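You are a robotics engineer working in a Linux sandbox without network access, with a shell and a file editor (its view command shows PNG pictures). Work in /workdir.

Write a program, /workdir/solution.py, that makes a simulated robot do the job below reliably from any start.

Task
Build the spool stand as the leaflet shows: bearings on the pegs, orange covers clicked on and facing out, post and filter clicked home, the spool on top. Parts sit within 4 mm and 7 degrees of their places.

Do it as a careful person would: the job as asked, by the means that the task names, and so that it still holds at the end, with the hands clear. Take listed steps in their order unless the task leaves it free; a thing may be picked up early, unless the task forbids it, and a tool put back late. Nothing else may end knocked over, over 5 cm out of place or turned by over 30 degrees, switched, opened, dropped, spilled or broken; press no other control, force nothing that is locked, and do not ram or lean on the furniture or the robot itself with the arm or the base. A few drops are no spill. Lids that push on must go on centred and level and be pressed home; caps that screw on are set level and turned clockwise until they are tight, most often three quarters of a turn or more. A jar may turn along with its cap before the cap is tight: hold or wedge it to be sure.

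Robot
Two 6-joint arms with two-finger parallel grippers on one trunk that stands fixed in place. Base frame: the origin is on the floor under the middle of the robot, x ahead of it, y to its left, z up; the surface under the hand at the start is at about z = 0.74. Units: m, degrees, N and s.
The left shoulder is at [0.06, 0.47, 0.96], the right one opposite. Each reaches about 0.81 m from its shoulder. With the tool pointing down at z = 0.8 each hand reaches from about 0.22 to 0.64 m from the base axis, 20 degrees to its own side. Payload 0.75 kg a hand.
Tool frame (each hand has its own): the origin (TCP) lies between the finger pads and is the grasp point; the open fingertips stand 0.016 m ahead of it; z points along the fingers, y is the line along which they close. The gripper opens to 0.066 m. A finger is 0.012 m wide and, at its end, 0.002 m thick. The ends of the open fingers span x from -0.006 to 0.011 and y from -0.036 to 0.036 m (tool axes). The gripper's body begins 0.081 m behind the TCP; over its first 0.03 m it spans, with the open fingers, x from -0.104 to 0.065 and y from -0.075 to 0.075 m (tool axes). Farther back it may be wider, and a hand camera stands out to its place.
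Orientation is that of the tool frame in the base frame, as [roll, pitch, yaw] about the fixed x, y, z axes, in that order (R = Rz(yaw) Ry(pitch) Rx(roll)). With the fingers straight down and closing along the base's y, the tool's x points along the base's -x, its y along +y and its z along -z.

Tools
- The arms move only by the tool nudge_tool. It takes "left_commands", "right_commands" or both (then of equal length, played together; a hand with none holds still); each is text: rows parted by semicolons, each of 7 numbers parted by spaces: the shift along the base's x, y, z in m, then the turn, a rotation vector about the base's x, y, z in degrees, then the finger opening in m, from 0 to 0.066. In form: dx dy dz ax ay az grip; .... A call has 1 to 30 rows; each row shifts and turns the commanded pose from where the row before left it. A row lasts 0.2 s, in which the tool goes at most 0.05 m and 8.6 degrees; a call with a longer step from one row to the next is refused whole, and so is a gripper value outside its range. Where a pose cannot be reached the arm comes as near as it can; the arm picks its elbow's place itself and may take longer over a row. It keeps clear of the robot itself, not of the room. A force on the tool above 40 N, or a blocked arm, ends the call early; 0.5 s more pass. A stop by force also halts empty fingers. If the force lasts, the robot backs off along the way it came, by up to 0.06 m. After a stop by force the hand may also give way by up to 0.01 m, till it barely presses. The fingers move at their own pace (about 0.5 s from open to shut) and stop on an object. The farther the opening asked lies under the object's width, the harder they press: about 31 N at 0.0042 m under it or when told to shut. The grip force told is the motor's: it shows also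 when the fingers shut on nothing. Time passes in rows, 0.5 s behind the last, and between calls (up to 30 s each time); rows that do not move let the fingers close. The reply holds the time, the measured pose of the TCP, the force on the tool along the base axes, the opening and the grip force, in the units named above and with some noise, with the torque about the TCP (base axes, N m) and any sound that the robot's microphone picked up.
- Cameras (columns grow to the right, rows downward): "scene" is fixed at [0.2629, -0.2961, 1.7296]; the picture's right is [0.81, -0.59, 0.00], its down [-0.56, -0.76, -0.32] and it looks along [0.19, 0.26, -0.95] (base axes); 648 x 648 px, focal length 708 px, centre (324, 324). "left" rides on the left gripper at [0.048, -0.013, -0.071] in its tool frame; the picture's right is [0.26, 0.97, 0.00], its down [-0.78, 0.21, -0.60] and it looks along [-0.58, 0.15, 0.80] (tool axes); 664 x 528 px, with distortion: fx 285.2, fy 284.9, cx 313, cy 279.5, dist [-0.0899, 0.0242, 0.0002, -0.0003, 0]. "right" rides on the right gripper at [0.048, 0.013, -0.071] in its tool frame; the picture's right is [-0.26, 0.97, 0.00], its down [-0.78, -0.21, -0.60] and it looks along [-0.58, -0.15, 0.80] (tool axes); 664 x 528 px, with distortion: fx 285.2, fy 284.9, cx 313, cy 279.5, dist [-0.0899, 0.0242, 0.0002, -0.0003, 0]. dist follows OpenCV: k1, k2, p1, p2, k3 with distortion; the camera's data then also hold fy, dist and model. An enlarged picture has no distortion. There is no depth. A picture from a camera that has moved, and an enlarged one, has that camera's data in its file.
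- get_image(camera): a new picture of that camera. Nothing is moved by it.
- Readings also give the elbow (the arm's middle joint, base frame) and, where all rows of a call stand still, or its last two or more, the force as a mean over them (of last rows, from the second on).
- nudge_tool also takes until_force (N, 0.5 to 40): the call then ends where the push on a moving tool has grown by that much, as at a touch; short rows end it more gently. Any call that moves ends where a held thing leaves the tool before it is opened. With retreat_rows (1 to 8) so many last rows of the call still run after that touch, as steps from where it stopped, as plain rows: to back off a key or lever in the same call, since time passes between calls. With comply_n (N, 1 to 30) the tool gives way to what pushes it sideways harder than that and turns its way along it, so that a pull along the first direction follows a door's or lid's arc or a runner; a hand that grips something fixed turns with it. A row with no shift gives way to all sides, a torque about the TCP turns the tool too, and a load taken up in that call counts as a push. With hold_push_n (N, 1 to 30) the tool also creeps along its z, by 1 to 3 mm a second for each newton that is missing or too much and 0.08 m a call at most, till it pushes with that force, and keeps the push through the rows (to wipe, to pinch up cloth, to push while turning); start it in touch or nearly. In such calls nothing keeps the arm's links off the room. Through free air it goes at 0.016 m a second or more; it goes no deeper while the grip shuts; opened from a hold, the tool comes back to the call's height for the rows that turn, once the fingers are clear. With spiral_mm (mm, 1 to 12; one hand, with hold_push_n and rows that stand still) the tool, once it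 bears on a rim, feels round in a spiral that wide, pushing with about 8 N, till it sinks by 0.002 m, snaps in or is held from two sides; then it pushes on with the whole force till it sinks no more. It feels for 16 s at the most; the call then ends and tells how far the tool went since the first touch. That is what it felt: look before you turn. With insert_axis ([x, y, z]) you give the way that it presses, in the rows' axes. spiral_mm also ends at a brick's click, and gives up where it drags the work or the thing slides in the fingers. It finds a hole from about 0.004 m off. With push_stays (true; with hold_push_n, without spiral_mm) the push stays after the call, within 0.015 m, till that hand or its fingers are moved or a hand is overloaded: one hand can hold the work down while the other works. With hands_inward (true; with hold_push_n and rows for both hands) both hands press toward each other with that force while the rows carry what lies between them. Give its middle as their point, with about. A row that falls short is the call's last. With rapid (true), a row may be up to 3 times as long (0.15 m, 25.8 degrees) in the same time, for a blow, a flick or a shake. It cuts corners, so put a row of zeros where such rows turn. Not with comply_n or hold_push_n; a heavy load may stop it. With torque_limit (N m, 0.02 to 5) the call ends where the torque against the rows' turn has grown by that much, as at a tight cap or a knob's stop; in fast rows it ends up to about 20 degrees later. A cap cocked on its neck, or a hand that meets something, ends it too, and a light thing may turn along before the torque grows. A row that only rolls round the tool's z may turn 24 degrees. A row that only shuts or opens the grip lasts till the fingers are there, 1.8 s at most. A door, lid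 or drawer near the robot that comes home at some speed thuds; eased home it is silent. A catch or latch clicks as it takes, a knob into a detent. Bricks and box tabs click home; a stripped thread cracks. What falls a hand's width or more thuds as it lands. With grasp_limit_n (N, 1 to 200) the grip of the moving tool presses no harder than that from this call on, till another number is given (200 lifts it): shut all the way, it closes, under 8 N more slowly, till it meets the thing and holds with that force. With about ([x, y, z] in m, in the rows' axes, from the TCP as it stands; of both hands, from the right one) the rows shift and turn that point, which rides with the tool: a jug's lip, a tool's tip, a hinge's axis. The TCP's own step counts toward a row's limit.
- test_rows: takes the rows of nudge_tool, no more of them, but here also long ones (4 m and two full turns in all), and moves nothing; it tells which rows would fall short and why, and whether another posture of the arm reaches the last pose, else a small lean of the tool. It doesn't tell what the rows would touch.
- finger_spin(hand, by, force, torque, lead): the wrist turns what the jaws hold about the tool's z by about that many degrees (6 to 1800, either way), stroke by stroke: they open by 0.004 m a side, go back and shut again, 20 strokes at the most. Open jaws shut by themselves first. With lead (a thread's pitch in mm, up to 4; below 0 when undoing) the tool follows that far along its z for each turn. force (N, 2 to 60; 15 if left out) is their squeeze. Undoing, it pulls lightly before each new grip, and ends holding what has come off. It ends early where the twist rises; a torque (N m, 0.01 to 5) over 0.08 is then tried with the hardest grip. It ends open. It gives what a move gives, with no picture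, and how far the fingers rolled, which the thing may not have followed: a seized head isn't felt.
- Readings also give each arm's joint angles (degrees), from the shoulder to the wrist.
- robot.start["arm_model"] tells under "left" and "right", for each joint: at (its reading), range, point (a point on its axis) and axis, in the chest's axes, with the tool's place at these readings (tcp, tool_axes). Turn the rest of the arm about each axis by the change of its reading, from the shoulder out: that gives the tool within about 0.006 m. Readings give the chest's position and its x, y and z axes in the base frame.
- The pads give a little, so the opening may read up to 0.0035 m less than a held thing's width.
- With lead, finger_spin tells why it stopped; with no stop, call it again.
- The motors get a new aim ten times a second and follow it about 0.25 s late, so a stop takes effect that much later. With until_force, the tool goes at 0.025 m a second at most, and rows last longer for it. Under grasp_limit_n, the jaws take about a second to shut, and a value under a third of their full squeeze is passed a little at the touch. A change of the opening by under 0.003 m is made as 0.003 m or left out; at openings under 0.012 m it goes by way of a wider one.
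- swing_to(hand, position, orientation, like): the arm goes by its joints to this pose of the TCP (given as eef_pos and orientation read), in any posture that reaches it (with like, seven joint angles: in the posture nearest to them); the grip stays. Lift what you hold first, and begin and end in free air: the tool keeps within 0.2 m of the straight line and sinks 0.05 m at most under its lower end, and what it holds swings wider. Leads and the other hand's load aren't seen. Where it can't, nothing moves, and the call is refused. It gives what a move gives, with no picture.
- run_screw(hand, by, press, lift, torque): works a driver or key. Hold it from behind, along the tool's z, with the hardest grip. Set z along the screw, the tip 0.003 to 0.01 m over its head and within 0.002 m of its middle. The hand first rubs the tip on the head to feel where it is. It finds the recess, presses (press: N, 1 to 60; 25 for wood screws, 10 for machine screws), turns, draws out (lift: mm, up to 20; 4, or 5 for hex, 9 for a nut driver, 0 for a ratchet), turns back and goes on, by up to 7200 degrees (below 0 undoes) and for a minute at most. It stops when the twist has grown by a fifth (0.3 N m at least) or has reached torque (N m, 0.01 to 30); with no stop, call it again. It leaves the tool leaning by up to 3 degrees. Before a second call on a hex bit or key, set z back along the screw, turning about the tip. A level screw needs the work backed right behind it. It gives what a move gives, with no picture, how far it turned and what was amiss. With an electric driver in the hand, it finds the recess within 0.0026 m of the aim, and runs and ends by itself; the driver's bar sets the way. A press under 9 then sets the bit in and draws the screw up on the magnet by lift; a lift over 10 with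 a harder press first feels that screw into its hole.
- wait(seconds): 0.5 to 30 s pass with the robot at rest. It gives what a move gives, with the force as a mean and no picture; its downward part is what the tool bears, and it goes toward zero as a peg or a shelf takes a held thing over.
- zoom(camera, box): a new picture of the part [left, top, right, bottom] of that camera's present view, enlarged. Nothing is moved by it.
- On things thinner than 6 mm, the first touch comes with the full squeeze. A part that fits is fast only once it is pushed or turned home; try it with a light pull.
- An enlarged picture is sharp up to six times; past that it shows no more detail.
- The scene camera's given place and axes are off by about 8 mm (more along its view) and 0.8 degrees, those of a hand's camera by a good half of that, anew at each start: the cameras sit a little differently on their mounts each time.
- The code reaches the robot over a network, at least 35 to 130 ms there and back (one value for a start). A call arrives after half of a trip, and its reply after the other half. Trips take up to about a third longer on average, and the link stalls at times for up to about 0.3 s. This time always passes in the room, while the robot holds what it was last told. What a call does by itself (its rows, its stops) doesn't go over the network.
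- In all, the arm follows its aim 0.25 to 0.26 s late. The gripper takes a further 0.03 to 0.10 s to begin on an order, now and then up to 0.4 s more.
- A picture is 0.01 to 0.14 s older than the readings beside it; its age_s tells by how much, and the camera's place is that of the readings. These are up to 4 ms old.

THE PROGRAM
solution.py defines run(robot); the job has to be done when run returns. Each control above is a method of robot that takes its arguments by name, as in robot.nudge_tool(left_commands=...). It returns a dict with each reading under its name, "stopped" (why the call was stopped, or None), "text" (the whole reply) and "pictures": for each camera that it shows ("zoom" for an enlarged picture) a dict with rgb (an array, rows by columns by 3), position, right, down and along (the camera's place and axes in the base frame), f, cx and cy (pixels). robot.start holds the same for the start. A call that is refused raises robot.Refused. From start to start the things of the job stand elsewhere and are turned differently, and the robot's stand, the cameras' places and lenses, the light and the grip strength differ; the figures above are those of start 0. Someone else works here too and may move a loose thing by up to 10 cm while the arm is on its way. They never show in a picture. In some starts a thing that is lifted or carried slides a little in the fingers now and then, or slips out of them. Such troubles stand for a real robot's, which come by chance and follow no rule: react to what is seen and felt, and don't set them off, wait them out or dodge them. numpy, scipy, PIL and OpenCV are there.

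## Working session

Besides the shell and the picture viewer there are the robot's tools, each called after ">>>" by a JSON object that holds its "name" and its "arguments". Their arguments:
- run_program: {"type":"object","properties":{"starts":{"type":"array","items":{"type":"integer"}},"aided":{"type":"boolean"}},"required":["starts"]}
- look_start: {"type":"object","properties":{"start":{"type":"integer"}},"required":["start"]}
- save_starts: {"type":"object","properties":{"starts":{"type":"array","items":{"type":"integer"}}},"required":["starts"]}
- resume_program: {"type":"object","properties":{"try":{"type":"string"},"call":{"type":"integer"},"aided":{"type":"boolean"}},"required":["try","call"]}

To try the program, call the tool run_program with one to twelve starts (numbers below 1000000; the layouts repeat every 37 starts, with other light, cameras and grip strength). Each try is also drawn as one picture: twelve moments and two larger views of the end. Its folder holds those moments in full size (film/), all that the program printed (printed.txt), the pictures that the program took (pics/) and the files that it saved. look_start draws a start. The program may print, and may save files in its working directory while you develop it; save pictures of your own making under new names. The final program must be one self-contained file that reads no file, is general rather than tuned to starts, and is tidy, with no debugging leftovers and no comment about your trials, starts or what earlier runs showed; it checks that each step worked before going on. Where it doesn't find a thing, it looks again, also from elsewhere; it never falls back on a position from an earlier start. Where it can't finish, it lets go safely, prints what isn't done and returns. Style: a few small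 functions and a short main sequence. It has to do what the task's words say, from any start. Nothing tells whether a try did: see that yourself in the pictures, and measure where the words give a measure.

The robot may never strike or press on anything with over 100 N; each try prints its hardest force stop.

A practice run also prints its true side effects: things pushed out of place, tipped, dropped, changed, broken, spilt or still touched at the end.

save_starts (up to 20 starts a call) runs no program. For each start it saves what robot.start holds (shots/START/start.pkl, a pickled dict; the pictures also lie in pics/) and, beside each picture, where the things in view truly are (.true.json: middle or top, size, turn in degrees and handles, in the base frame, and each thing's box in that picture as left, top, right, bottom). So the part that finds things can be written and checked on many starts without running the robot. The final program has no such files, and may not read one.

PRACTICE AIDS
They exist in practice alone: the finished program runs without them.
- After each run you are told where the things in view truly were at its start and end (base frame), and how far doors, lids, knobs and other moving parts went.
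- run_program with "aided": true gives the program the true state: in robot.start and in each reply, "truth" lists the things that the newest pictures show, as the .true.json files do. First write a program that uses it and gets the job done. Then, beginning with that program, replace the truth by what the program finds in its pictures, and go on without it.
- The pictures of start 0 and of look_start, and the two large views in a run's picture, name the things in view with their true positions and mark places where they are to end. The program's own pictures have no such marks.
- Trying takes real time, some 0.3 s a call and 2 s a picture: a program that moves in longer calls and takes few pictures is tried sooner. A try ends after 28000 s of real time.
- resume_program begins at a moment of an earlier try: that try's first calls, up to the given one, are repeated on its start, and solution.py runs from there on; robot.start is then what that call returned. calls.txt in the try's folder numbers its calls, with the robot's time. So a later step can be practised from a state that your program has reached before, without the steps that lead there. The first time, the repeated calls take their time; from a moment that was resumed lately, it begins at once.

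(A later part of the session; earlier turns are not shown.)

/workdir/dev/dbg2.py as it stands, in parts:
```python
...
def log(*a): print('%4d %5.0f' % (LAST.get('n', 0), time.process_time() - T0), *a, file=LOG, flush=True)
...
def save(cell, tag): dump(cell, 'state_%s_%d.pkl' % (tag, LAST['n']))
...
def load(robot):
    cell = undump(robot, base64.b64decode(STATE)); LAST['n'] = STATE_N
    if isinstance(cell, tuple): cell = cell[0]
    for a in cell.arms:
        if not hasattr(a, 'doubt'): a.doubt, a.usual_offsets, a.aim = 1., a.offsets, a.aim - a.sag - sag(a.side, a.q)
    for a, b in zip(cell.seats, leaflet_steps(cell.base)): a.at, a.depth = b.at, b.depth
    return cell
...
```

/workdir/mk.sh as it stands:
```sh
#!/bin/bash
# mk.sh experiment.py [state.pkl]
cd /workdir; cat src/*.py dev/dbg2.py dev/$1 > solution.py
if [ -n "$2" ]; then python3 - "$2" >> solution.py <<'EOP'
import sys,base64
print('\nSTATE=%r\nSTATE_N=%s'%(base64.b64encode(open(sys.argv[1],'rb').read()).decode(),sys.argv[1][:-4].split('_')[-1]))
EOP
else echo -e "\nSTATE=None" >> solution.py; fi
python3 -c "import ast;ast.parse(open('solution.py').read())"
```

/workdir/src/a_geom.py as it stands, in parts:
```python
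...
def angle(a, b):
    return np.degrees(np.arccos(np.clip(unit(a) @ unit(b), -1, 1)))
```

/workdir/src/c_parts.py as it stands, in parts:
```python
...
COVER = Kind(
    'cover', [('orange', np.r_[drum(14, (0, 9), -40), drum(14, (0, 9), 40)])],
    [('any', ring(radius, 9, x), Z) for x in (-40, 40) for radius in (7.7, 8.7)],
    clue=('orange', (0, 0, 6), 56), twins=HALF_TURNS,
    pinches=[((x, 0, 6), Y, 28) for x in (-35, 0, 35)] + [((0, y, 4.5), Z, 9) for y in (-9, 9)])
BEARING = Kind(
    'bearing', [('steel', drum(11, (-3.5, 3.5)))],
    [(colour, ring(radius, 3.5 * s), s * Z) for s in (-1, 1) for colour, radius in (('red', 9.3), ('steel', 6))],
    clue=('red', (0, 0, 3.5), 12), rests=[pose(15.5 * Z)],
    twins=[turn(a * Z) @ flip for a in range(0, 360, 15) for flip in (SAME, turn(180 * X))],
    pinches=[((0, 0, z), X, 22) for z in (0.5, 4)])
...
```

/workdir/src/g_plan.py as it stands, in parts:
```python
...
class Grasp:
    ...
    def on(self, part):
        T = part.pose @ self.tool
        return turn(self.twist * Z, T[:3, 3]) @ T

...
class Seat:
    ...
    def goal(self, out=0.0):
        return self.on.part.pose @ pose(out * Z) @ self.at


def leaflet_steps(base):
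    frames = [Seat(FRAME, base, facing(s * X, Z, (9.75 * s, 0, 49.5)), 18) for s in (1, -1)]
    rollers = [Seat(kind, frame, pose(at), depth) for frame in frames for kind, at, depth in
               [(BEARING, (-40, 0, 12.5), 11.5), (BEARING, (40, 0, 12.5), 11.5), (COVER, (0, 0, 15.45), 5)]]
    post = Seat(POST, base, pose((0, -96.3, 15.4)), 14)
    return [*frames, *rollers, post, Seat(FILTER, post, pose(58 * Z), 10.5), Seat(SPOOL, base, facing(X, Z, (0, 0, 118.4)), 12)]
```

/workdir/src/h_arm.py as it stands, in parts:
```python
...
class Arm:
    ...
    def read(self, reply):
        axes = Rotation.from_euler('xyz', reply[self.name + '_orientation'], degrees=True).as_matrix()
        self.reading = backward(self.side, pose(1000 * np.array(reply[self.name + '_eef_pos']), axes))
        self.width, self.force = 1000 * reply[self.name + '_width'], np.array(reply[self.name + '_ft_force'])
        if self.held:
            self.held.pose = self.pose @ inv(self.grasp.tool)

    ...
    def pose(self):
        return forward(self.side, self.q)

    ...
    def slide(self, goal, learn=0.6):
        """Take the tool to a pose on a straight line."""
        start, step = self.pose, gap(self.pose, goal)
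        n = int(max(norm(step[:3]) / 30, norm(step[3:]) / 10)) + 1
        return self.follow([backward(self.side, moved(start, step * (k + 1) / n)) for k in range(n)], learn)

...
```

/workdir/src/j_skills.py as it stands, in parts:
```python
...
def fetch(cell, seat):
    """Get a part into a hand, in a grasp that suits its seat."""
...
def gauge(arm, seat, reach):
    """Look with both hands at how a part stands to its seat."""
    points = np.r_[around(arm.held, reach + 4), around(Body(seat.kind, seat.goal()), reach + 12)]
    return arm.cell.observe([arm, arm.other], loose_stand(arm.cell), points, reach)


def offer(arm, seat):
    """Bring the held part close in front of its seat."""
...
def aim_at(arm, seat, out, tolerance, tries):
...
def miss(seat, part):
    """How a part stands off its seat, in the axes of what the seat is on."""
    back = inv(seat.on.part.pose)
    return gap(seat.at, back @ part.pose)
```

View /workdir/v/leaf.png

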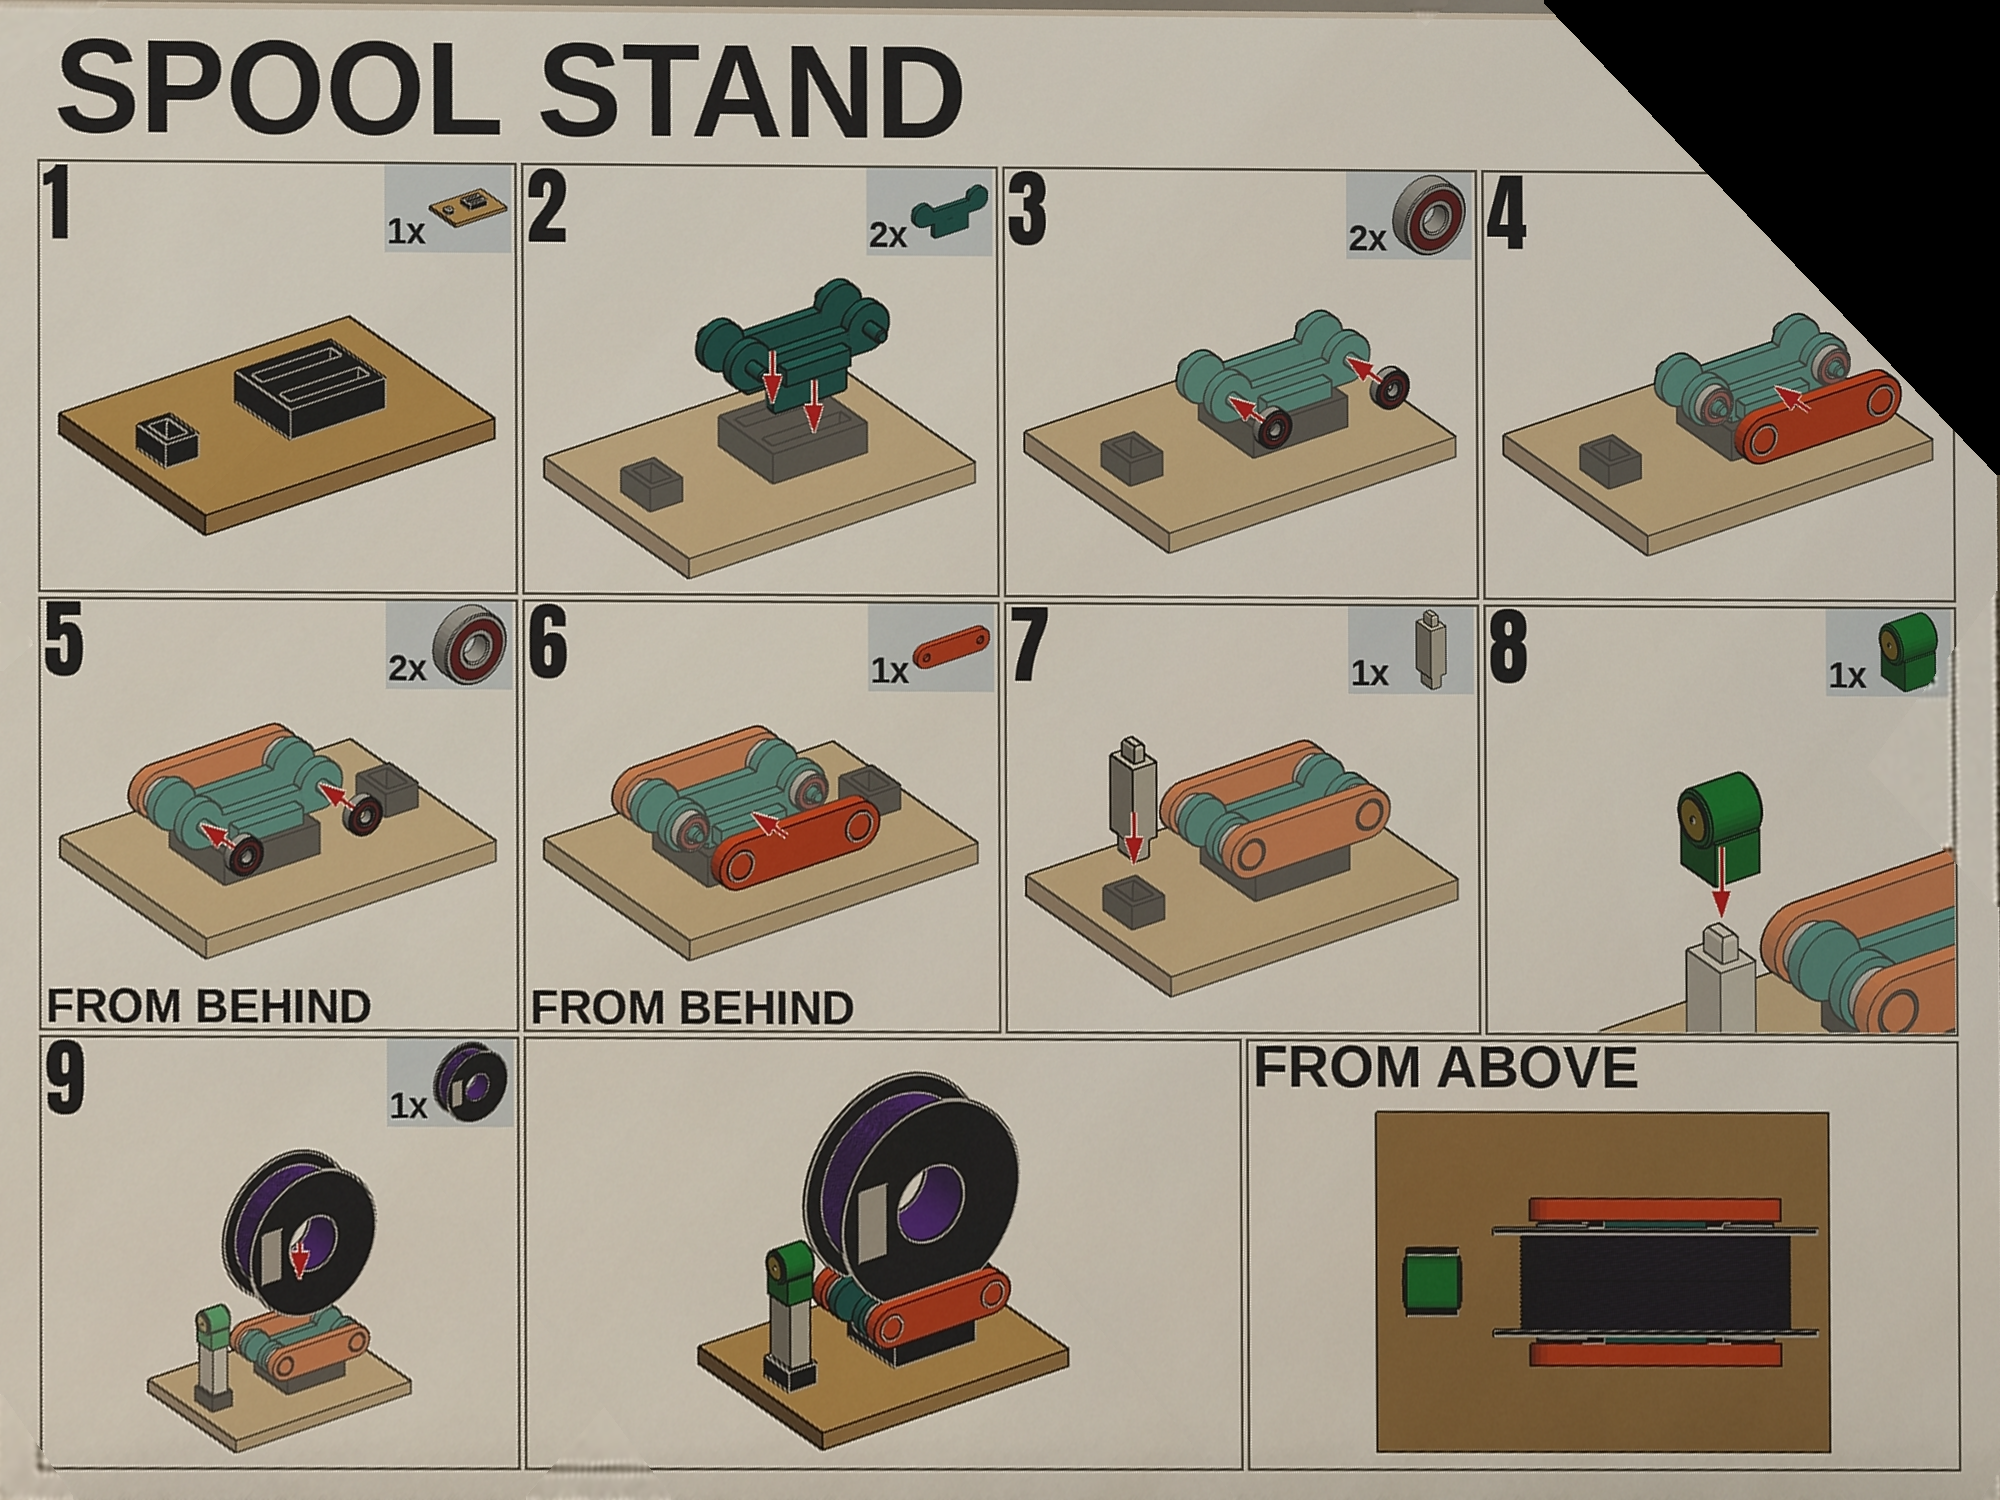

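View /workdir/start0/pics/000_scene.png

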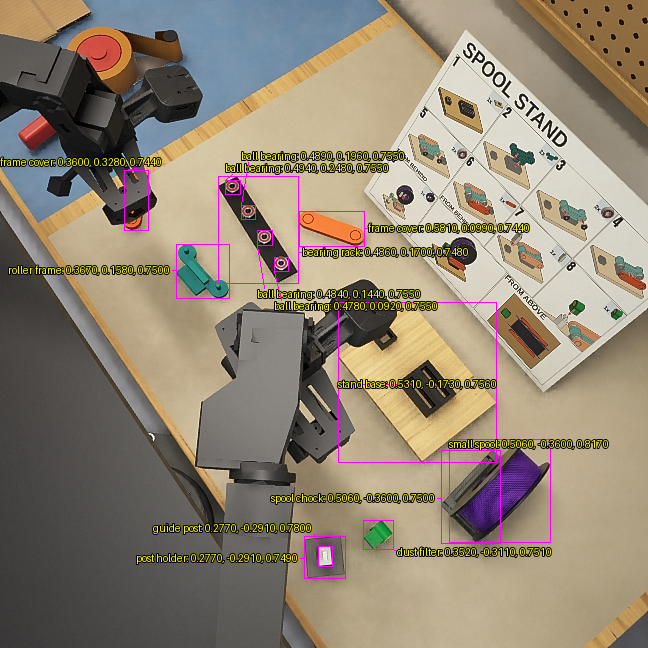

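```bash
cd /workdir && ls runs runs/020_start11 | head -80; cat runs/020_start11/log.txt | cut -c1-220 | tail -30; python3 - <<'E'
import json
d=json.load(open('shots/11/pics/000_scene.true.json')) if __import__('os').path.exists('shots/11/pics/000_scene.true.json') else None
print(json.dumps(d)[:4000])
E
ls shots shots/11 shots/11/*; cat sh.py v/h.py v/replay.py
```

```text
runs:
002_start0
003_start0
004_start0
004_start11
004_start18
005_start0
006_start11
007_start11
008_start11
009_start11
010_start11
010_start3
011_start0
011_start1
011_start11
011_start13
011_start16
011_start19
011_start2
011_start3
011_start4
011_start5
011_start7
011_start9
012_start11
013_start11
014_start11
015_start11
016_start11
017_start11
018_start11
019_start11
020_start11

runs/020_start11:
calls.txt
f001.jpg
film
film.png
log.txt
moves.txt
obs_001_8_323.pkl
pics
printed.txt
solution.py
state_end_325.pkl
true_001.pkl
 310     1  settle right True miss [ 0.4  0.5 -0.2  0.5 -0.4  0.1] F [ 5.7  7.1 -0.9]
 311     1  grip right 0 13.3 F [-1.5 -2.5 -1.9]
 311     1 SQ 10.5 13.299999999999999
 312     1    T ball bearing [490. 225. 755.] -90.0 0 [0.752, 0.759]
 312     1    T ball bearing [490. 173. 755.] -90.0 0 [0.752, 0.759]
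 312     1    T ball bearing [489. 121. 755.] -91.0 0 [0.752, 0.759]
 312     1    T ball bearing [ 411. -109.  789.] -21.0 93 [0.776, 0.802]
 313     1  grip right 30 30.2 F [-3.2 -2.9 -2.2]
 314     1  slide right [ 410.9 -110.1  811.3] miss [-0.6 -0.3 -1.8 -0.1  0.1 -0.1] F [ 1.1  0.4 -7.8]
 315     1  slide right [ 431.7 -112.7  810.8] miss [ 1.3 -2.3  1.7 -0.2 -0.1 -0.1] F [-10.7 -11.7   1.3]
 316     1  slide right [ 431.5 -113.3  803.8] miss [-0.7 -0.6 -0.9 -0.2  0.1 -0.2] F [-0.4 -0.5  3.7]
 319     1  settle right False miss [-1.1 -0.8 -1.  -0.1  0.1  0. ] F [ 7.7  8.5 -6.2]
 320     1  grip right 0 13.1 F [12.1 13.  -4.9]
 320     1 SQ -10.5 13.100000000000001
 321     1    T ball bearing [490. 225. 755.] -90.0 0 [0.752, 0.759]
 321     1    T ball bearing [490. 173. 755.] -90.0 0 [0.752, 0.759]
 321     1    T ball bearing [489. 121. 755.] -91.0 0 [0.752, 0.759]
 321     1    T ball bearing [ 411. -109.  789.] -20.0 93 [0.776, 0.802]
 322     1  grip right 30 30.1 F [ 9.1 10.3 -5.6]
 323     1  slide right [ 431.7 -112.7  810.8] miss [-2.  -0.9 -1.5 -0.3  0.1  0. ] F [ 1.5  0.  -7.9]
 324     1   fit f001  bas 0.68 fra 0.81 fra 0.88 bea 0.60 fra[ 0.5 0.  0.1 -0.9 0.5 -0.7] bea[-0.  0. -2.9 0.1 0.1 0. ]
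 324     1 MISS [-0.  -0.  -2.9  0.1  0.1  0. ]
 324     1    T stand base [ 391. -129.  756.] 83.0 0 [0.74, 0.773]
 324     1    T roller frame [ 367. -146.  779.] -7.0 90 [0.755, 0.803]
 324     1    T ball bearing [490. 225. 755.] -90.0 0 [0.752, 0.759]
 324     1    T ball bearing [490. 173. 755.] -90.0 0 [0.752, 0.759]
 324     1    T roller frame [ 371. -106.  779.] 174.0 92 [0.754, 0.803]
 324     1    T ball bearing [489. 121. 755.] -91.0 0 [0.752, 0.759]
 324     1    T ball bearing [ 411. -109.  789.] -19.0 92 [0.776, 0.802]
 325     1  slide right [ 431.3 -109.5  859.3] miss [-1.3 -0.6  0.1 -0.   0.4  0.3] F [ 0.6  0.8 -6.6]
{"time_s": 0.0, "things": [{"name": "stand base", "centre": [0.383, -0.115, 0.756], "size": [0.14, 0.195, 0.033], "yaw": 89.0, "tilt": 0, "foot_top_z": [0.74, 0.773], "box": [237, 304, 362, 349]}, {"name": "roller frame", "centre": [0.536, 0.338, 0.75], "size": [0.108, 0.048, 0.021], "yaw": 112.0, "tilt": 0, "foot_top_z": [0.74, 0.76], "box": [136, 467, 190, 530]}, {"name": "ball bearing", "centre": [0.49, 0.225, 0.755], "size": [0.022, 0.022, 0.007], "yaw": -90.0, "tilt": 0, "foot_top_z": [0.752, 0.759], "box": [202, 432, 220, 446]}, {"name": "ball bearing", "centre": [0.49, 0.173, 0.755], "size": [0.022, 0.022, 0.007], "yaw": -90.0, "tilt": 0, "foot_top_z": [0.752, 0.759], "box": [207, 410, 224, 423]}, {"name": "roller frame", "centre": [0.552, 0.086, 0.75], "size": [0.108, 0.048, 0.021], "yaw": 94.0, "tilt": 0, "foot_top_z": [0.74, 0.76], "box": [161, 366, 198, 413]}, {"name": "ball bearing", "centre": [0.49, 0.121, 0.755], "size": [0.022, 0.022, 0.007], "yaw": -90.0, "tilt": 0, "foot_top_z": [0.752, 0.759], "box": [212, 391, 228, 403]}, {"name": "ball bearing", "centre": [0.49, 0.069, 0.755], "size": [0.022, 0.022, 0.007], "yaw": -90.0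, "tilt": 0, "foot_top_z": [0.752, 0.759], "box": [216, 372, 232, 384]}, {"name": "small spool", "centre": [0.47, -0.326, 0.817], "size": [0.14, 0.14, 0.045], "yaw": -1.0, "tilt": 90, "foot_top_z": [0.747, 0.887], "box": [215, 200, 294, 277]}, {"name": "frame cover", "centre": [0.392, 0.089, 0.744], "size": [0.108, 0.028, 0.009], "yaw": 51.0, "tilt": 0, "foot_top_z": [0.74, 0.749], "box": [262, 373, 319, 411]}, {"name": "frame cover", "centre": [0.302, 0.197, 0.744], "size": [0.108, 0.028, 0.009], "yaw": 150.0, "tilt": 0, "foot_top_z": [0.74, 0.749], "box": [320, 416, 396, 450]}, {"name": "guide post", "centre": [0.301, -0.276, 0.78], "size": [0.022, 0.016, 0.068], "yaw": -96.0, "tilt": 0, "foot_top_z": [0.745, 0.814], "box": [344, 251, 354, 283]}, {"name": "dust filter", "centre": [0.399, -0.254, 0.751], "size": [0.022, 0.024, 0.034], "yaw": -16.0, "tilt": 90, "foot_top_z": [0.74, 0.762], "box": [283, 282, 305, 299]}, {"name": "post holder", "centre": [0.301, -0.276, 0.749], "size": [0.05, 0.05, 0.019], "yaw": -96.0, "tilt": 0, "foot_top_z": [0.74, 0.759], "box": [334, 278, 363, 296]}, {"name": "bearing rack", "centre": [0.49, 0.147, 0.748], "size": [0.196, 0.036, 0.017], "yaw": -90.0, "tilt": 0, "foot_top_z": [0.74, 0.757], "box": [196, 376, 238, 457]}, {"name": "spool chock", "centre": [0.47, -0.326, 0.75], "size": [0.072, 0.11, 0.02], "yaw": -91.0, "tilt": 0, "foot_top_z": [0.74, 0.76], "box": [225, 269, 287, 288]}]}
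shots/11/start.pkl

shots:
0
1
10
11
12
13
14
15
16
17
18
19
2
3
4
5
6
7
8
9

shots/11:
pics
start.pkl

shots/11/pics:
000_left.json
000_left.png
000_left.true.json
000_right.json
000_right.png
000_right.true.json
000_scene.json
000_scene.png
000_scene.true.json
import sys,glob,cv2,numpy as np
d='v' if sys.argv[1]=='v' else sorted(glob.glob('runs/%s*'%sys.argv[1]))[0]; ims=[cv2.imread('%s/f%03d.jpg'%(d,int(k))) for k in sys.argv[3:]]; H=int(sys.argv[2])
ims=[cv2.resize(i,None,fx=H/len(i),fy=H/len(i),interpolation=cv2.INTER_AREA) for i in ims]
rows=[[]]
for i,k in zip(ims,sys.argv[3:]):
    cv2.putText(i,k,(4,16),0,.55,(0,255,255),2)
    if rows[-1] and sum(a.shape[1] for a in rows[-1])+i.shape[1]>1500: rows.append([])
    rows[-1].append(i[:H] if len(i)>=H else np.pad(i,((0,H-len(i)),(0,0),(0,0))))
rows=[np.hstack(r) for r in rows]; W=max(r.shape[1] for r in rows)
cv2.imwrite('v/a.png',np.vstack([np.pad(r,((0,0),(0,W-r.shape[1]),(0,0))) for r in rows]))
import sys,pickle,time,glob,json; sys.path[:0]=['/workdir']
from tools import *
for f in ('a_geom','b_shapes','c_parts','d_vision','e_kin','f_survey','g_plan'): exec(open(f'/workdir/src/{f}.py').read())
np.set_printoptions(suppress=True,precision=2,linewidth=170)
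def overlay(view, edges, gamma=.7, scale=1):
    im = np.ascontiguousarray((np.clip(view.rgb*.62,0,1) ** gamma * 255).astype(np.uint8))
    if scale != 1: im = cv2.resize(im, None, fx=scale, fy=scale, interpolation=cv2.INTER_CUBIC)
    for e in edges:
        if e.view is not view or not e.count: continue
        world, off, w, _ = e.match(0.3)
        for u, k in zip((view.project(world)[0] + .5) * scale - .5, w):
            cv2.circle(im, tuple(int(round(a * 16)) for a in u), 12, (255, 0, 255) if k > .4 else (0, 0, 255), -1, cv2.LINE_AA, 4)
    return im
STARTS=(0,1,2,3,4,5,7,9,11,13,16,19)
def campose(p): return facing(p['along'],p['down'],1000*np.asarray(p['position']))

def things(s):
    out={}
    for f in glob.glob(f'/workdir/shots/{s}/pics/*.true.json'):
        for t in json.load(open(f))['things']: out[(t['name'],tuple(t['centre']))]=t
    try:
        for r in pickle.load(open(f'/workdir/runs/011_start{s}/rec.pkl','rb')):
            for t in r[4]: out[(t['name'],tuple(t['centre']))]=t
    except FileNotFoundError: pass
    return list(out.values())
NAMES={'stand base':BASE,'roller frame':FRAME,'frame cover':COVER,'ball bearing':BEARING,'guide post':POST,'dust filter':FILTER,'small spool':SPOOL,'bearing rack':RACK,'post holder':HOLDER,'leaflet':LEAFLET}
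SIDE={'left':-1,'right':1}
def ik(s,T): return backward(s,T)
fk=forward
def reading(r, h): return pose(1000 * np.array(r[h + '_eef_pos']), Rotation.from_euler('xyz', r[h + '_orientation'], degrees=True).as_matrix())
def layout(s):
    out=[]
    for t in things(s):
        k=NAMES.get(t['name'],CHOCK if t['name']=='spool chock' else None)
        if k is None: continue
        T=turn((t['yaw']+(90 if k is CHOCK else 0))*Z)@k.rests[0]; c=1e3*np.array(t['centre'])
        if k is POST: T[2,3]+=5.5
        T[:2,3]=c[:2]-apply(T,k.middle)[:2]
        if k is HOLDER: k=Kind('holder',[('grey', box(25, 25, (0, 5))), ('grey', box(14, 11, (5, 19)))])
        if not any(b.shape.name==k.name and norm(b.pose[:3,3]-T[:3,3])<5 for b in out): out.append(Body(k,T))
    return out
import sys,os,glob,json
os.chdir('/workdir/v'); d=sorted(glob.glob('/workdir/runs/%s*'%sys.argv[1]))[0]
for f in sorted(glob.glob('/workdir/src/*.py'))+['/workdir/dev/dbg2.py']: exec(open(f).read())
LOG=sys.stdout; LAST['replay']=1
class Fake:
    def __init__(s,k): s.k=k; s.files=sorted(glob.glob(d+'/pics/*_zoom.json'),key=lambda f:int(os.path.basename(f).split('_')[0]))
    def zoom(s,**kw):
        f=s.files[s.k]; s.k+=1; p=json.load(open(f)); p['rgb']=cv2.imread(f[:-4]+'png')[...,::-1]; return {'pictures':{'zoom':p}}
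def state(n):
    f=glob.glob(d+'/obs_%03d_*'%n)[0]; NPIC[0]=n-1
    return undump(Fake(int(os.path.basename(f).split('_')[2])),open(f,'rb').read())
if __name__=='__main__':
  for n in map(int,sys.argv[2:]):
    cell,a=state(n); cell.observe(*a)
    for arm in cell.arms:
        if arm.held:
            log('hold',gdesc(arm.grasp)); seat=next(s for s in cell.seats if not s.part); log('MISS',miss(seat,arm.held))
```

```bash
cd /workdir && grep -v "joints allow\|  T " runs/017_start11/log.txt | cut -c1-200 | tail -75
```

```text
 213    23  slide left [408.6 -79.1 800.7] miss [ 3.7  2.5 -0.5 -0.1  0.   0.2] F [-9.  14.2  7. ]
 215    24   fit f011  bas 0.92 fra 0.83 fra 0.90 bea 0.77 fin 0.94 bas[-1.9 -1.8 -0. -0. -0. -1.1] fra[-0.7 0.5 -0.8 -1.7 -0.  1.5] bea[ 0.1 0.1 0.  0.2 -1.1 0.2]
 215    24 MISS [-0.6 -0.8 10.2  3.1  1.2 -1.3] tilt 89 86
 216    24  slide left [411.8 -87.1 800.8] miss [ 5.2  4.3 -0.3  0.1  0.1  0.3] F [-11.6  15.5   5.2]
 218    26   fit f012  bas 0.94 fra 0.82 fra 0.89 bea 0.79 fin 0.88 bas[-3.5 -3.1 -0. -0. -0. -2.2] fra[-0.5 0.5 -0.2 -0.5 0.1 1. ] R[ 1.1 0.2 -0.5 0.1 -0.1 0. ]
 218    26 MISS [-0.4 -0.7 10.3  1.1  2.4 -0.7] tilt 86 85
 219    26  slide left [416.2 -94.9 800.7] miss [ 5.3  4.   0.2 -0.1  0.1  0.4] F [-12.6  18.    7.5]
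 221    27   fit f013  bas 0.55 fra 0.47 fra 0.86 bea 0.78 fin 0.94 bas[-5.8 -2.2 0. -0. -0. -1.8] fra[-0.5 0.5 2. -2.8 1.2 1.3] fra[ 0.  0.2 0.3 -0.1 -0.8 -0.3]
 221    27 MISS [-1.7 -1.4  6.6  3.   1.1 -0.8] tilt 85 82
 222    27  slide left [421.3 -90.8 800.2] miss [-0.  -0.1  0.1  0.1 -0.1 -0.1] F [ 4.  -4.6 -2.5]
 223    27  grip left 28 27.8 F [ 3.6 -4.5 -1.8]
 224    27  slide left [425.3 -51.8 831.2] miss [ 1.2  0.9 -3.8  0.   0.1  0.1] F [ 11.2 -11.4  -7.9]
 225    36 route bearing 6.5 -1 at [-2.5  2.5 14. ] z [ 0. -0. -1.] y [-0.7 -0.7  0. ] w 22 tw 0 => at [10.9 10.9 -4.4] z [-0.7 -0.7  0.3] y [ 0.7 -0.7  0. ] w 22 tw 0
 227    37  travel right [ 290. -400. 1040.] miss [-2.2 -0.4  1.8 -0.3  0.1 -0.3] q [ 18. -25. 118.  -1.  84.  18.]
 228    37  travel left [501.4 223.6 821.7] miss [-0.2  1.7 -2.3 -0.   0.2 -0.2] q [29. 40. 77.  0. 64.  2.]
 229    37   fit f014  bea 0.89 bea[-1.9 0.7 -0. -0. -0.1 -0. ] L[-1.4 0.1 -0.  0.2 0.7 -0. ]
 230    37  slide left [499.5 224.5 793.7] miss [-1.3 -1.4  1.3  0.1  0.   0.1] F [ 2.5 -1.   4.5]
 231    37  settle left True miss [ 0.2 -0.7  0.3  0.3 -0.4  0. ] F [-3.8  2.   3.1]
 232    37   fit f015  bea 0.91
 233    37  slide left [499.9 224.4 771.7] miss [-0.5 -0.6  0.2  0.  -0.2  0. ] F [ 1.4 -0.9  3.8]
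 233    37  settle left True miss [-0.5 -0.6  0.2  0.  -0.2  0. ] F [ 1.4 -0.9  3.8]
 234    37   fit f016  bea 0.86
 234    37  settle left True miss [-0.7 -0.6  0.4  0.1 -0.1 -0.3] F [ 1.4 -0.9  3.8]
 235    37  grip left 0 20.7 F [ 4.6 -2.5  6.4]
 236    37  slide left [499.5 223.6 792. ] miss [-0.4 -0.  -1.9 -0.   0.2  0. ] F [ 0.1  0.4 -7.5]
 237    37  slide left [499.1 223.5 825.1] miss [-0.  -0.4 -0.3 -0.1 -0.1  0. ] F [-0.6  0.5 -6.9]
 238    38   fit f017  bea 0.92
 238    38   hold left at [-2.3  2.4 14.4] z [-0.  0. -1.] y [-0.7 -0.7  0. ] w 22 tw 0
 238    42 route bearing 5.8 -1 at [-2.3  2.4 14.4] z [-0.  0. -1.] y [-0.7 -0.7  0. ] w 22 tw 0 => at [10.9 10.9 -4.4] z [-0.7 -0.7  0.3] y [ 0.7 -0.7  0. ] w 22 tw 0
 239    43  travel left [401.7  42.1 889.6] miss [ 0.8 -0.2  1.2 -0.2 -0.1  0. ] q [ 38.  29.  99.  74.  40. -17.]
 241    43  travel right [398.8 -21.9 922.2] miss [ 0.5 -0.9  2.8  0.2 -0.3 -0.3] q [ 41.  26.  95.  67.  40. -97.]
 243    43   fit f018  bea 0.75 bea[-0.1 0.1 0.3 0.1 1.6 -0. ] R[ 0.7 1.1 -0.4 -0. -0.8 0.6] L[-1.2 0.1 -0.7 1. -0.7 -0. ]
 244    43  slide right [400.3   1.2 906. ] miss [-0.7  0.9  0.7  0.3  0.2  0.3] F [-8.  -8.7  1.9]
 246    43  settle right True miss [ 0.2  0.1  1.  -0.6  0.3  0.3] F [-3.8 -3.1 -1.1]
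 248    44   fit f019  bea 0.93
 249    44  slide right [400.3  18.2 891.9] miss [-0.1  0.4  2.1  0.1 -0.2  0.3] F [-6.5 -7.8  3.1]
 252    44  settle right False miss [ 0.9 -1.   0.7 -0.7  0.  -0. ] F [-5.4 -6.  -0.4]
 254    44   fit f020  bea 0.95 fin 0.80 fin 0.90 bea[ 0.  0.1 0.1 -0.2 -1.1 -0. ]
 257    44  settle right False miss [ 0.4 -0.5  0.8 -1.7  0.1  0.2] F [-4.9 -6.1 -0.6]
 258    44  grip right 0 20.6 F [ 0.5 -0.4  0.6]
 259    44  grip left 34 33.7 F [11.  -7.9 -5.5]
 260    44  slide left [403.6  82.4 921. ] miss [ 1.   2.2  0.3 -0.2 -0.1  0.3] F [ 9.3 -7.4 -5.9]
 261    45  travel left [ 290.  400. 1040.] miss [-2.  -1.  -2.2  0.   0.3  0.1] q [ 18. -24. 118.  -1.  83.  18.]
 262    45   fit f021  bea 0.96 bea[ 0.3 -0.1 1.1 0. -2.1 0. ]
 262    45   hold right at [11.7 11.6 -4. ] z [-0.7 -0.7  0.2] y [ 0.7 -0.7 -0. ] w 22 tw 0
 262    45 route bearing 2.1 1 at [11.7 11.6 -4. ] z [-0.7 -0.7  0.2] y [ 0.7 -0.7 -0. ] w 22 tw 0 => None
 265    45  travel right [341.5 -80.6 859.4] miss [ 1.1  0.9 -2.5  0.2 -0.1 -0. ] q [ 54.  36.  76.   1.  75. 148.]
 266    46   fit f022  bas 0.78 fra 0.83 fra 0.85 bea 0.71 bea 0.79 bas[-0. -0.6 0. -0.  0. -1.1] fra[ 1.3 -0.6 1.4 7.9 -1.1 -1.9] fra[-0.3 0.4 -0.1 1.4 0.8 -0.8] bea[ 0.2 -1.4 2.2 -0.4 0.1 0. ]
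 267    47  travel left [339.1 231.4 963.2] miss [ 0.  -0.4 -0.3  0.2  0.1 -0.1] q [ 10.  20. 142. 111.  92.  16.]
 268    47  slide right [341.8 -76.7 808.1] miss [-1.1 -1.7  1.1 -0.  -0.1 -0.2] F [ -7.9 -12.6   1.2]
 269    47   fit f023  bas 0.70 fra 0.70 fra 0.60 bea 0.81 fra[ 0.6 -0.4 0.5 1.9 -0.2 -1.8] bea[ 0.5 1.1 -0.7 -2.  0.2 0. ] L[ 0.8 -1.9 -2.  0.2 -0.1 -0.5]
 271    48   fit f024  bas 0.59 fra 0.85 fra 0.80 bea 0.92 bea 0.92 fin 0.75 bea[-0.  0.1 0.1 -1.  0.1 -0. ]
 271    48 MISS [ 0.5  3.7 15.6 -1.6 -0.4  1.6] tilt 91 92
 272    48  slide right [340.5 -79.4 805. ] miss [-0.1  0.4  0.5 -0.1  0.1  0.1] F [ -7.3 -14.3   2. ]
 272    48  settle right True miss [-0.2  0.4  0.5 -0.1  0.1  0.1] F [ -7.3 -14.3   2. ]
 274    49   fit f025  bas 0.59 fra 0.86 fra 0.80 bea 0.93 bea 0.92 fin 0.80
 274    49 MISS [ 0.1  0.7 14.7 -0.1  0.1  0.2] tilt 92 92
 286    49  settle right False miss [-0.7 -0.2  1.  -0.4  0.4  0.2] F [-3.2 -4.4 -0.6]
 288    50   fit f026  bas 0.61 fra 0.85 fra 0.82 bea 0.93 bea 0.90 fin 0.79
 288    50 MISS [ 0.4  1.  12.2  0.4  0.1  0.4] tilt 93 92
 289    50  slide right [339.5 -85.3 805.2] miss [-1.4  0.6 -2.3 -0.2  0.1 -0.1] F [ 8.8 16.6  0.6]
 291    51   fit f027  bas 0.61 fra 0.84 fra 0.80 bea 0.93 bea 0.88 fin 0.83 fra[ 0.2 0. -1.4 -3.5 0.1 0. ]
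 291    51 MISS [ 1.3 -3.6 10.7  3.5 -0.2 -0.1] tilt 92 89
 292    51  slide right [338.5 -92.5 806.8] miss [-3.2  4.  -1.3  0.3 -0.   0.5] F [ 9.1 17.1 -1.6]
 294    52   fit f028  bas 0.60 fra 0.81 fra 0.85 bea 0.91 bea 0.86 fin 0.77 bas[-1.6 0.5 -0. -0.  0.  0.8] fra[ 0.1 0. -1. -2.2 -0.1 0.1]
 294    52 MISS [ 2.5 -2.1 11.2  1.8 -0.3  0. ] tilt 89 87
 295    52  slide right [ 336.7 -100.   807.2] miss [-4.9  6.2  0.4  0.5 -0.   0.9] F [ 8.1 16.2 -0.3]
 297    53   fit f029  bas 0.58 fra 0.81 fra 0.78 bea 0.93 bea 0.87 fin 0.73 bas[-3.7 1.3 0. -0. -0.  1.7]
 297    53 MISS [ 2.9 -0.2 11.3 -0.  -1.1  0.2] tilt 86 86
 298    53  slide right [ 333.8 -107.2  806.9] miss [-4.5  7.6  1.1  0.5 -0.   0.7] F [ 7.1 16.5  0. ]
 300    54   fit f030  bas 0.59 fra 0.76 fra 0.77 bea 0.92 bea 0.88 fin 0.73 bas[-4.3 0.7 -0. -0. -0.  2. ]
 300    54 MISS [ 3.2  0.1 11.3 -0.6 -1.1 -0. ] tilt 86 86
 301    54  slide right [329.3 -99.6 807.8] miss [-0.4  0.5 -0.  -0.  -0.1  0. ] F [-1.7 -2.1 -0.7]
 302    54  grip right 28 27.6 F [-2.  -4.4 -0.9]
 303    54  slide right [329.1 -91.6 857.2] miss [-0.   0.7 -1.4 -0.3  0.2  0.3] F [ 1.2  1.  -8. ]
```

```bash
cd /workdir && python3 - <<'E'
import re
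p='src/g_plan.py'; s=open(p).read()
s=s.replace("[(BEARING, (-40, 0, 12.5), 11.5), (BEARING, (40, 0, 12.5), 11.5), (COVER, (0, 0, 15.45), 5)]","[(BEARING, (-40, 0, 10.5), 13.5), (BEARING, (40, 0, 10.5), 13.5), (COVER, (0, 0, 15.45), 5)]")
open(p,'w').write(s)
E
cat > dev/e5.py <<'E'
def experiment(robot):
    cell = load(robot)
    i, seat = next((i, s) for i, s in enumerate(cell.seats) if not s.part)
    arm = next((a for a in cell.arms if a.held), None) or fetch(cell, seat); part = arm.held; save(cell, 'held%d' % i)
    offer(arm, seat)
    def g(reach):
        gauge(arm, seat, reach); m = miss(seat, part); log('MISS', m, 'tilt %.0f %.0f' % (angle(part.pose[:3, 2], Z), angle(seat.on.part.pose[:3, 2], Z))); return m
    g(4); arm.slide(seat.goal(seat.depth + 3) @ arm.grasp.tool); aim_at(arm, seat, seat.depth + 3, 1, 4)
    g(2); save(cell, 'near%d' % i)
    for attempt in range(5):
        aim_at(arm, seat, seat.depth + .5, .7, 6); m = g(2)
        for k in range(3):
            aim_at(arm, seat, m[2] - 2.5, .8, 2); m = g(3)
        aim_at(arm, seat, m[2] + 2.5, .8, 2); m = g(3)
        aim_at(arm, seat, seat.depth + 3, 1, 4); m = g(3)
        aim_at(arm, seat, seat.depth + 3, 1, 4); m = g(3)
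        log('----')
    save(cell, 'end')
E
./mk.sh e5.py runs/020_start11/state_end_325.pkl
```

```text
(no output)
```

>>> {"name": "resume_program", "arguments": {"try": "020_start11", "call": 325, "aided": true}}

```text
start 11: the program ran to its end; ended at 817 s after 216 calls; force stops 0; side effects: ss bearing0 is still touched; picture: runs/021_start11/film.png
truly, at the start (base frame, m): stand base middle [0.383, -0.115, 0.756], turned 89.0 degrees; roller frame middle [0.536, 0.338, 0.75], turned 112.0 degrees; ball bearing middle [0.49, 0.225, 0.755], turned -90.0 degrees; ball bearing middle [0.49, 0.173, 0.755], turned -90.0 degrees; roller frame middle [0.552, 0.086, 0.75], turned 94.0 degrees; ball bearing middle [0.49, 0.121, 0.755], turned -90.0 degrees; ball bearing middle [0.49, 0.069, 0.755], turned -90.0 degrees; small spool middle [0.47, -0.326, 0.817], turned -1.0 degrees; frame cover middle [0.392, 0.089, 0.744], turned 51.0 degrees; frame cover middle [0.302, 0.197, 0.744], turned 150.0 degrees; guide post middle [0.301, -0.276, 0.78], turned -96.0 degrees; dust filter middle [0.399, -0.254, 0.751], turned -16.0 degrees; post holder middle [0.301, -0.276, 0.749], turned -96.0 degrees; bearing rack middle [0.49, 0.147, 0.748], turned -90.0 degrees; spool chock middle [0.47, -0.326, 0.75], turned -91.0 degrees
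truly, at the end (base frame, m): stand base middle [0.392, -0.127, 0.756], turned 82.0 degrees; roller frame middle [0.367, -0.144, 0.779], turned -7.0 degrees; ball bearing middle [0.335, -0.08, 0.788], turned 166.0 degrees; ball bearing middle [0.49, 0.173, 0.755], turned -90.0 degrees; roller frame middle [0.373, -0.103, 0.779], turned 172.0 degrees; ball bearing middle [0.489, 0.121, 0.755], turned -90.0 degrees; ball bearing middle [0.412, -0.107, 0.789], turned -30.0 degrees; small spool middle [0.47, -0.326, 0.817], turned -1.0 degrees; frame cover middle [0.392, 0.089, 0.744], turned 51.0 degrees; frame cover middle [0.302, 0.197, 0.744], turned 150.0 degrees; guide post middle [0.301, -0.276, 0.78], turned -96.0 degrees; dust filter middle [0.399, -0.254, 0.751], turned -16.0 degrees; post holder middle [0.301, -0.276, 0.749], turned -96.0 degrees; bearing rack middle [0.489, 0.147, 0.748], turned -90.0 degrees; spool chock middle [0.47, -0.326, 0.75], turned -91.0 degrees; red tape gun middle [0.414, 0.549, 0.769], turned 10.0 degrees
```

```bash
cd /workdir && grep -v "joints allow\|  T \|  fit" runs/021_start11/log.txt | cut -c1-160 | tail -100
```

```text
 336    14  grip left 0 20.6 F [ 3.7 -2.6 -0.5]
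 337    14  slide left [500.2 224.5 791.6] miss [ 0.9 -0.6  0.4  0.  -0.1  0.3] F [ 5.9 -3.7 -7. ]
 338    14  slide left [501.1 223.8 827. ] miss [-1.8  0.6 -2.3  0.1  0.3 -0. ] F [ 1.1 -0.7 -7.3]
 339    14   hold left at [-2.6  2.7 13.9] z [-0.  0. -1.] y [-0.7 -0.7  0. ] w 22 tw 0
 339    24 route bearing 8.9 -1 at [-2.6  2.7 13.9] z [-0.  0. -1.] y [-0.7 -0.7  0. ] w 22 tw 0 => at [10.9 10.9 -4.4] z [-0.7 -0.7  0.3] y [ 0.7 -0.7  0. ] w 
 340    24  travel left [401.9  42.  889.5] miss [ 0.3 -0.2  0.9  0.1 -0.1 -0. ] q [ 38.  29.  99.  73.  40. -17.]
 342    24  travel right [398.1 -21.9 921.7] miss [ 1.9  1.3  3.1  0.3 -0.   0.2] q [ 41.  27.  94.  68.  41. -97.]
 345    25  slide right [399.7   1.1 905.7] miss [-1.6 -0.5  1.1  0.  -0.2  0. ] F [-8.6 -8.8  2.1]
 348    25  settle right False miss [ 0.2 -0.3  1.2  0.2 -0.4 -0.4] F [ 2.4  3.4 -2.3]
 351    25  slide right [399.7  18.2 891.5] miss [-0.6 -0.5 -0.6 -0.1  0.   0.1] F [-7.5 -8.2  3.1]
 351    25  settle right True miss [-0.6 -0.5 -0.6 -0.1  0.   0.1] F [-7.5 -8.2  3.1]
 353    26  settle right True miss [-0.8  0.1 -0.4 -0.5  0.2  0. ] F [-7.5 -8.2  3.1]
 354    26  grip right 0 20.7 F [-10.1 -10.4   2.5]
 355    26  grip left 34 33.5 F [ 8.4 -6.8 -4.4]
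 356    26  slide left [403.1  81.7 920.3] miss [ 0.2 -0.5 -0.  -0.5  0.1  0.4] F [ 9.6 -7.1 -5. ]
 357    26  travel left [ 290.  400. 1040.] miss [-1.7  1.4 -2.2  0.2  0.   0.2] q [ 18. -25. 119.  -1.  83.  18.]
 358    26   hold right at [10.8 10.7 -4.2] z [-0.7 -0.7  0.2] y [ 0.7 -0.7 -0. ] w 22 tw 0
 358    33 route bearing 5.5 1 at [10.8 10.7 -4.2] z [-0.7 -0.7  0.2] y [ 0.7 -0.7 -0. ] w 22 tw 0 => None
 361    33  travel right [340.8 -75.1 848.1] miss [-0.1 -1.8 -1.6  0.1 -0.5 -0.2] q [ 58.  45.  64.  -8.  88. 155.]
 364    34  travel left [338.8 230.9 962.1] miss [ 0.7  0.7 -0.3 -0.1 -0.1  0. ] q [ 10.  21. 142. 111.  92.  15.]
 365    34  slide right [341.1 -75.8 805.2] miss [-0.9  0.3 -0.6  0.1  0.2 -0.1] F [1.2 1.7 3. ]
 368    36 MISS [ 1.4 -0.1 18.6 -1.2  0.3  0.4] tilt 92 93
 369    36  slide right [340.9 -77.9 804.1] miss [-0.2 -0.3 -0.2  0.4 -0.  -0.2] F [ -7.3 -14.    1.1]
 369    36  settle right True miss [-0.2 -0.2 -0.2  0.4 -0.  -0.2] F [ -7.3 -14.    1.1]
 371    37 MISS [ 0.3 -0.1 16.6 -0.4 -0.3  0.3] tilt 92 93
 377    37  settle right False miss [ 0.4 -0.7 -0.9 -0.9  0.5  0. ] F [-5.  -8.2  0. ]
 379    38 MISS [-0.5 -1.  13.4  0.8 -0.1  0.5] tilt 93 92
 381    38  settle right False miss [ 0.5  0.4  0.1 -1.5  0.7 -0.3] F [-5.8 -9.6 -0.1]
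 383    39 MISS [-0.6 -0.1 12.   3.  -0.3  0.6] tilt 94 91
 385    40  settle right False miss [-0.6  2.1  0.7 -2.4  2.4 -0.6] F [-1.9 -1.9 -0.9]
 387    41 MISS [ 0.7  0.2 12.2  3.7 -1.   1.9] tilt 94 90
 389    41  settle right False miss [ 0.5  1.2 -0.8 -2.5  1.4 -0.3] F [0.6 1.2 0. ]
 391    42 MISS [ 0.2 -0.9 11.5  3.6 -0.5  1.4] tilt 93 89
 393    42  settle right False miss [ 0.  -0.8 -0.6 -3.   1.7 -0.5] F [-3.7 -5.1  0.2]
 395    43 MISS [ 0.1 -0.6 11.7  1.1  0.1  0.8] tilt 92 91
 398    43  settle right True miss [-0.1 -0.  -0.   0.1  1.  -0.1] F [4.3 7.5 0.7]
 400    44 MISS [-0.5  1.  16.2 -1.2 -0.2  1.4] tilt 91 92
 404    44  settle right False miss [ 0.2  0.7  0.7  1.6  1.3 -0.4] F [ 0.5  0.3 -0.9]
 406    46 MISS [-0.1  0.8 17.1 -1.5 -0.3  1.5] tilt 91 92
 406    46 ----
 412    46  settle right False miss [ 0.8  0.7  0.6  0.7 -0.3  0. ] F [0.5 2.7 0.3]
 414    47 MISS [-0.6  0.2 15.5  0.5 -0.1 -0.2] tilt 92 91
 416    47  settle right False miss [ 0.   1.1  0.3 -0.1  1.3 -0.6] F [-2.8 -5.6  0.3]
 418    48 MISS [-0.2  0.5 14.2  0.6 -0.4  1.2] tilt 91 91
 420    48  settle right False miss [-0.5  1.2  0.8 -0.8  1.5 -0.3] F [ 1.1  2.2 -0.5]
 422    49 MISS [ 0.5  0.8 12.7  1.1 -0.3  1.4] tilt 92 91
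 424    49  settle right False miss [-0.4  0.4 -0.5 -1.3  1.5 -0.2] F [-2.3 -1.7 -1.1]
 426    50 MISS [ 0.4 -0.9 11.4  2.2 -0.5  1.2] tilt 92 90
 428    50  settle right False miss [ 0.9 -0.5 -0.1 -2.1  0.5  0.1] F [-4.6 -8.5 -0.3]
 430    51 MISS [ 0.1 -0.6 11.8  0.4  0.4 -0.4] tilt 92 92
 433    51  settle right True miss [ 0.6  0.3  0.   0.8 -0.6  0.1] F [-2.8 -6.1 -0.9]
 435    52 MISS [-1.2  1.3 16.  -1.6  0.4  0.2] tilt 91 92
 439    52  settle right False miss [-0.3 -0.3 -0.8  1.8  0.2 -0.3] F [-4.7 -9.1  1.5]
 441    53 MISS [ 0.1 -1.  16.4 -1.6 -0.1  0.4] tilt 91 92
 441    53 ----
 443    53  settle right True miss [ 0.2 -0.4 -0.4  0.8  0.2 -0.1] F [ 1.6  3.1 -0.6]
 445    54 MISS [-0.3 -0.4 13.8 -0.7 -0.2  0.4] tilt 91 92
 447    54  settle right False miss [-1.2 -0.3  0.2  0.   0.7 -0.3] F [-1.9 -3.5  0.1]
 449    55 MISS [ 1.1 -0.2 12.1  2.3 -0.5  0.6] tilt 93 90
 451    55  settle right False miss [-0.3  1.   0.4 -2.8  0.7 -0.2] F [-3.2 -3.9 -0.1]
 453    56 MISS [ 0.3 -0.4 11.4  5.  -0.2  0.6] tilt 93 88
 455    56  settle right False miss [-0.1  2.6 -0.4 -2.5  1.1 -0. ] F [ 7.1 11.2 -0.6]
 457    58 MISS [ 0.3 -0.2 11.5  2.6  0.   1.3] tilt 91 88
 459    58  settle right False miss [-0.  -0.6 -1.2 -1.9  1.3 -0.3] F [ 7.7 13.7 -0.3]
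 461    59 MISS [ 0.2 -0.2 11.6 -0.4  0.3  1.2] tilt 90 91
 465    59  settle right True miss [-0.6 -0.5 -0.2  0.2 -1.4  0.5] F [4.9 8.4 0.4]
 467    60 MISS [ 1.4 -0.1 14.  -2.5  0.6 -2.1] tilt 90 93
 471    60  settle right False miss [-0.2 -1.1 -0.6  2.5 -2.8  0.8] F [ 0.   0.2 -0.9]
 473    61 MISS [ 0.2 -0.3 15.8 -3.   0.6 -2.4] tilt 90 93
 473    61 ----
 479    61  settle right False miss [-0.5 -1.1 -1.3  2.  -2.8  0.6] F [-0.4 -1.5  0.6]
 481    62 MISS [ 0.2 -1.2 12.7 -2.2  0.5 -2.5] tilt 91 93
 483    62  settle right False miss [-0.6  0.1 -0.9  1.1 -2.8  0.6] F [ 1.8  3.7 -0.7]
 485    64 MISS [ 0.5 -2.8 12.4  3.4  0.7 -2.8] tilt 91 88
 487    64  settle right False miss [-0.1  0.9 -0.2 -2.3  0.3  0.1] F [-3.3 -4.3 -0.5]
 489    65 MISS [ 0.2 -0.2 11.4  3.2  0.   0.1] tilt 90 87
 491    65  settle right False miss [-0.6  1.6  0.2 -2.9  1.5 -0.4] F [-0.4  3.2 -0.1]
 493    66 MISS [ 0.1 -0.3 11.4  3.1 -0.9  0.9] tilt 90 87
 495    66  settle right False miss [ 0.4 -1.1 -0.9 -2.5  1.4 -0.5] F [3.6 7.1 0.3]
 497    67 MISS [ 0.1 -0.1 11.5  0.4 -0.2  1. ] tilt 90 89
 501    67  settle right False miss [ 0.3 -1.8 -0.8  0.3  0.1  0. ] F [ 0.3 -0.2 -0.3]
 503    69 MISS [-0.1 -0.1 11.8 -5.1 -0.  -0.5] tilt 89 94
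 507    69  settle right False miss [-1.  -0.6 -0.1  2.2 -0.5  0.3] F [ 5.8  9.1 -1.2]
 509    70 MISS [ 1.2 -0.5 14.9 -2.4  0.7 -0.5] tilt 92 94
 509    70 ----
 515    70  settle right False miss [ 0.   0.8  0.6  2.2 -1.1  0.2] F [-1.5 -2.6 -0.6]
 517    71 MISS [ 0.2  0.9 14.8 -2.2  0.2 -0.9] tilt 92 94
 519    71  settle right False miss [ 0.8  0.4  1.   1.1 -1.1  0.3] F [-3.8 -6.4 -0.1]
 521    72 MISS [-1.7  1.9 13.8  0.6  0.1  0.1] tilt 93 92
 522    72  settle right True miss [ 0.5  0.4 -0.1 -0.9  0.2 -0.2] F [ 1.8  2.7 -0.5]
 524    74 MISS [-0.6 -0.4 11.9  1.4 -0.3  0.2] tilt 93 92
 526    74  settle right False miss [ 0.3  1.1  0.1 -1.7  0.7 -0. ] F [3.4 6.5 0.6]
 528    75 MISS [-0.  -0.4 11.4  3.4 -0.   0.6] tilt 94 90
 530    75  settle right False miss [ 0.5 -0.7 -1.3 -2.7  1.  -0.1] F [ 0.1 -2.9  0.4]
 532    76 MISS [-0.1 -0.3 11.6 -0.1  0.   0.5] tilt 93 93
 533    76  settle right True miss [ 0.3 -0.  -0.7  0.6 -0.9  0.8] F [-0.9 -1.4 -0.5]
 535    77 MISS [ 0.3 -0.7 15.  -1.6  1.1 -0.9] tilt 92 94
 539    77  settle right False miss [-0.5 -1.1 -0.1  1.5 -1.4  0.3] F [-1.1 -0.1  1.1]
 541    78 MISS [ 0.2 -0.2 15.3 -1.9  0.3 -1.2] tilt 92 94
 541    78 ----
```

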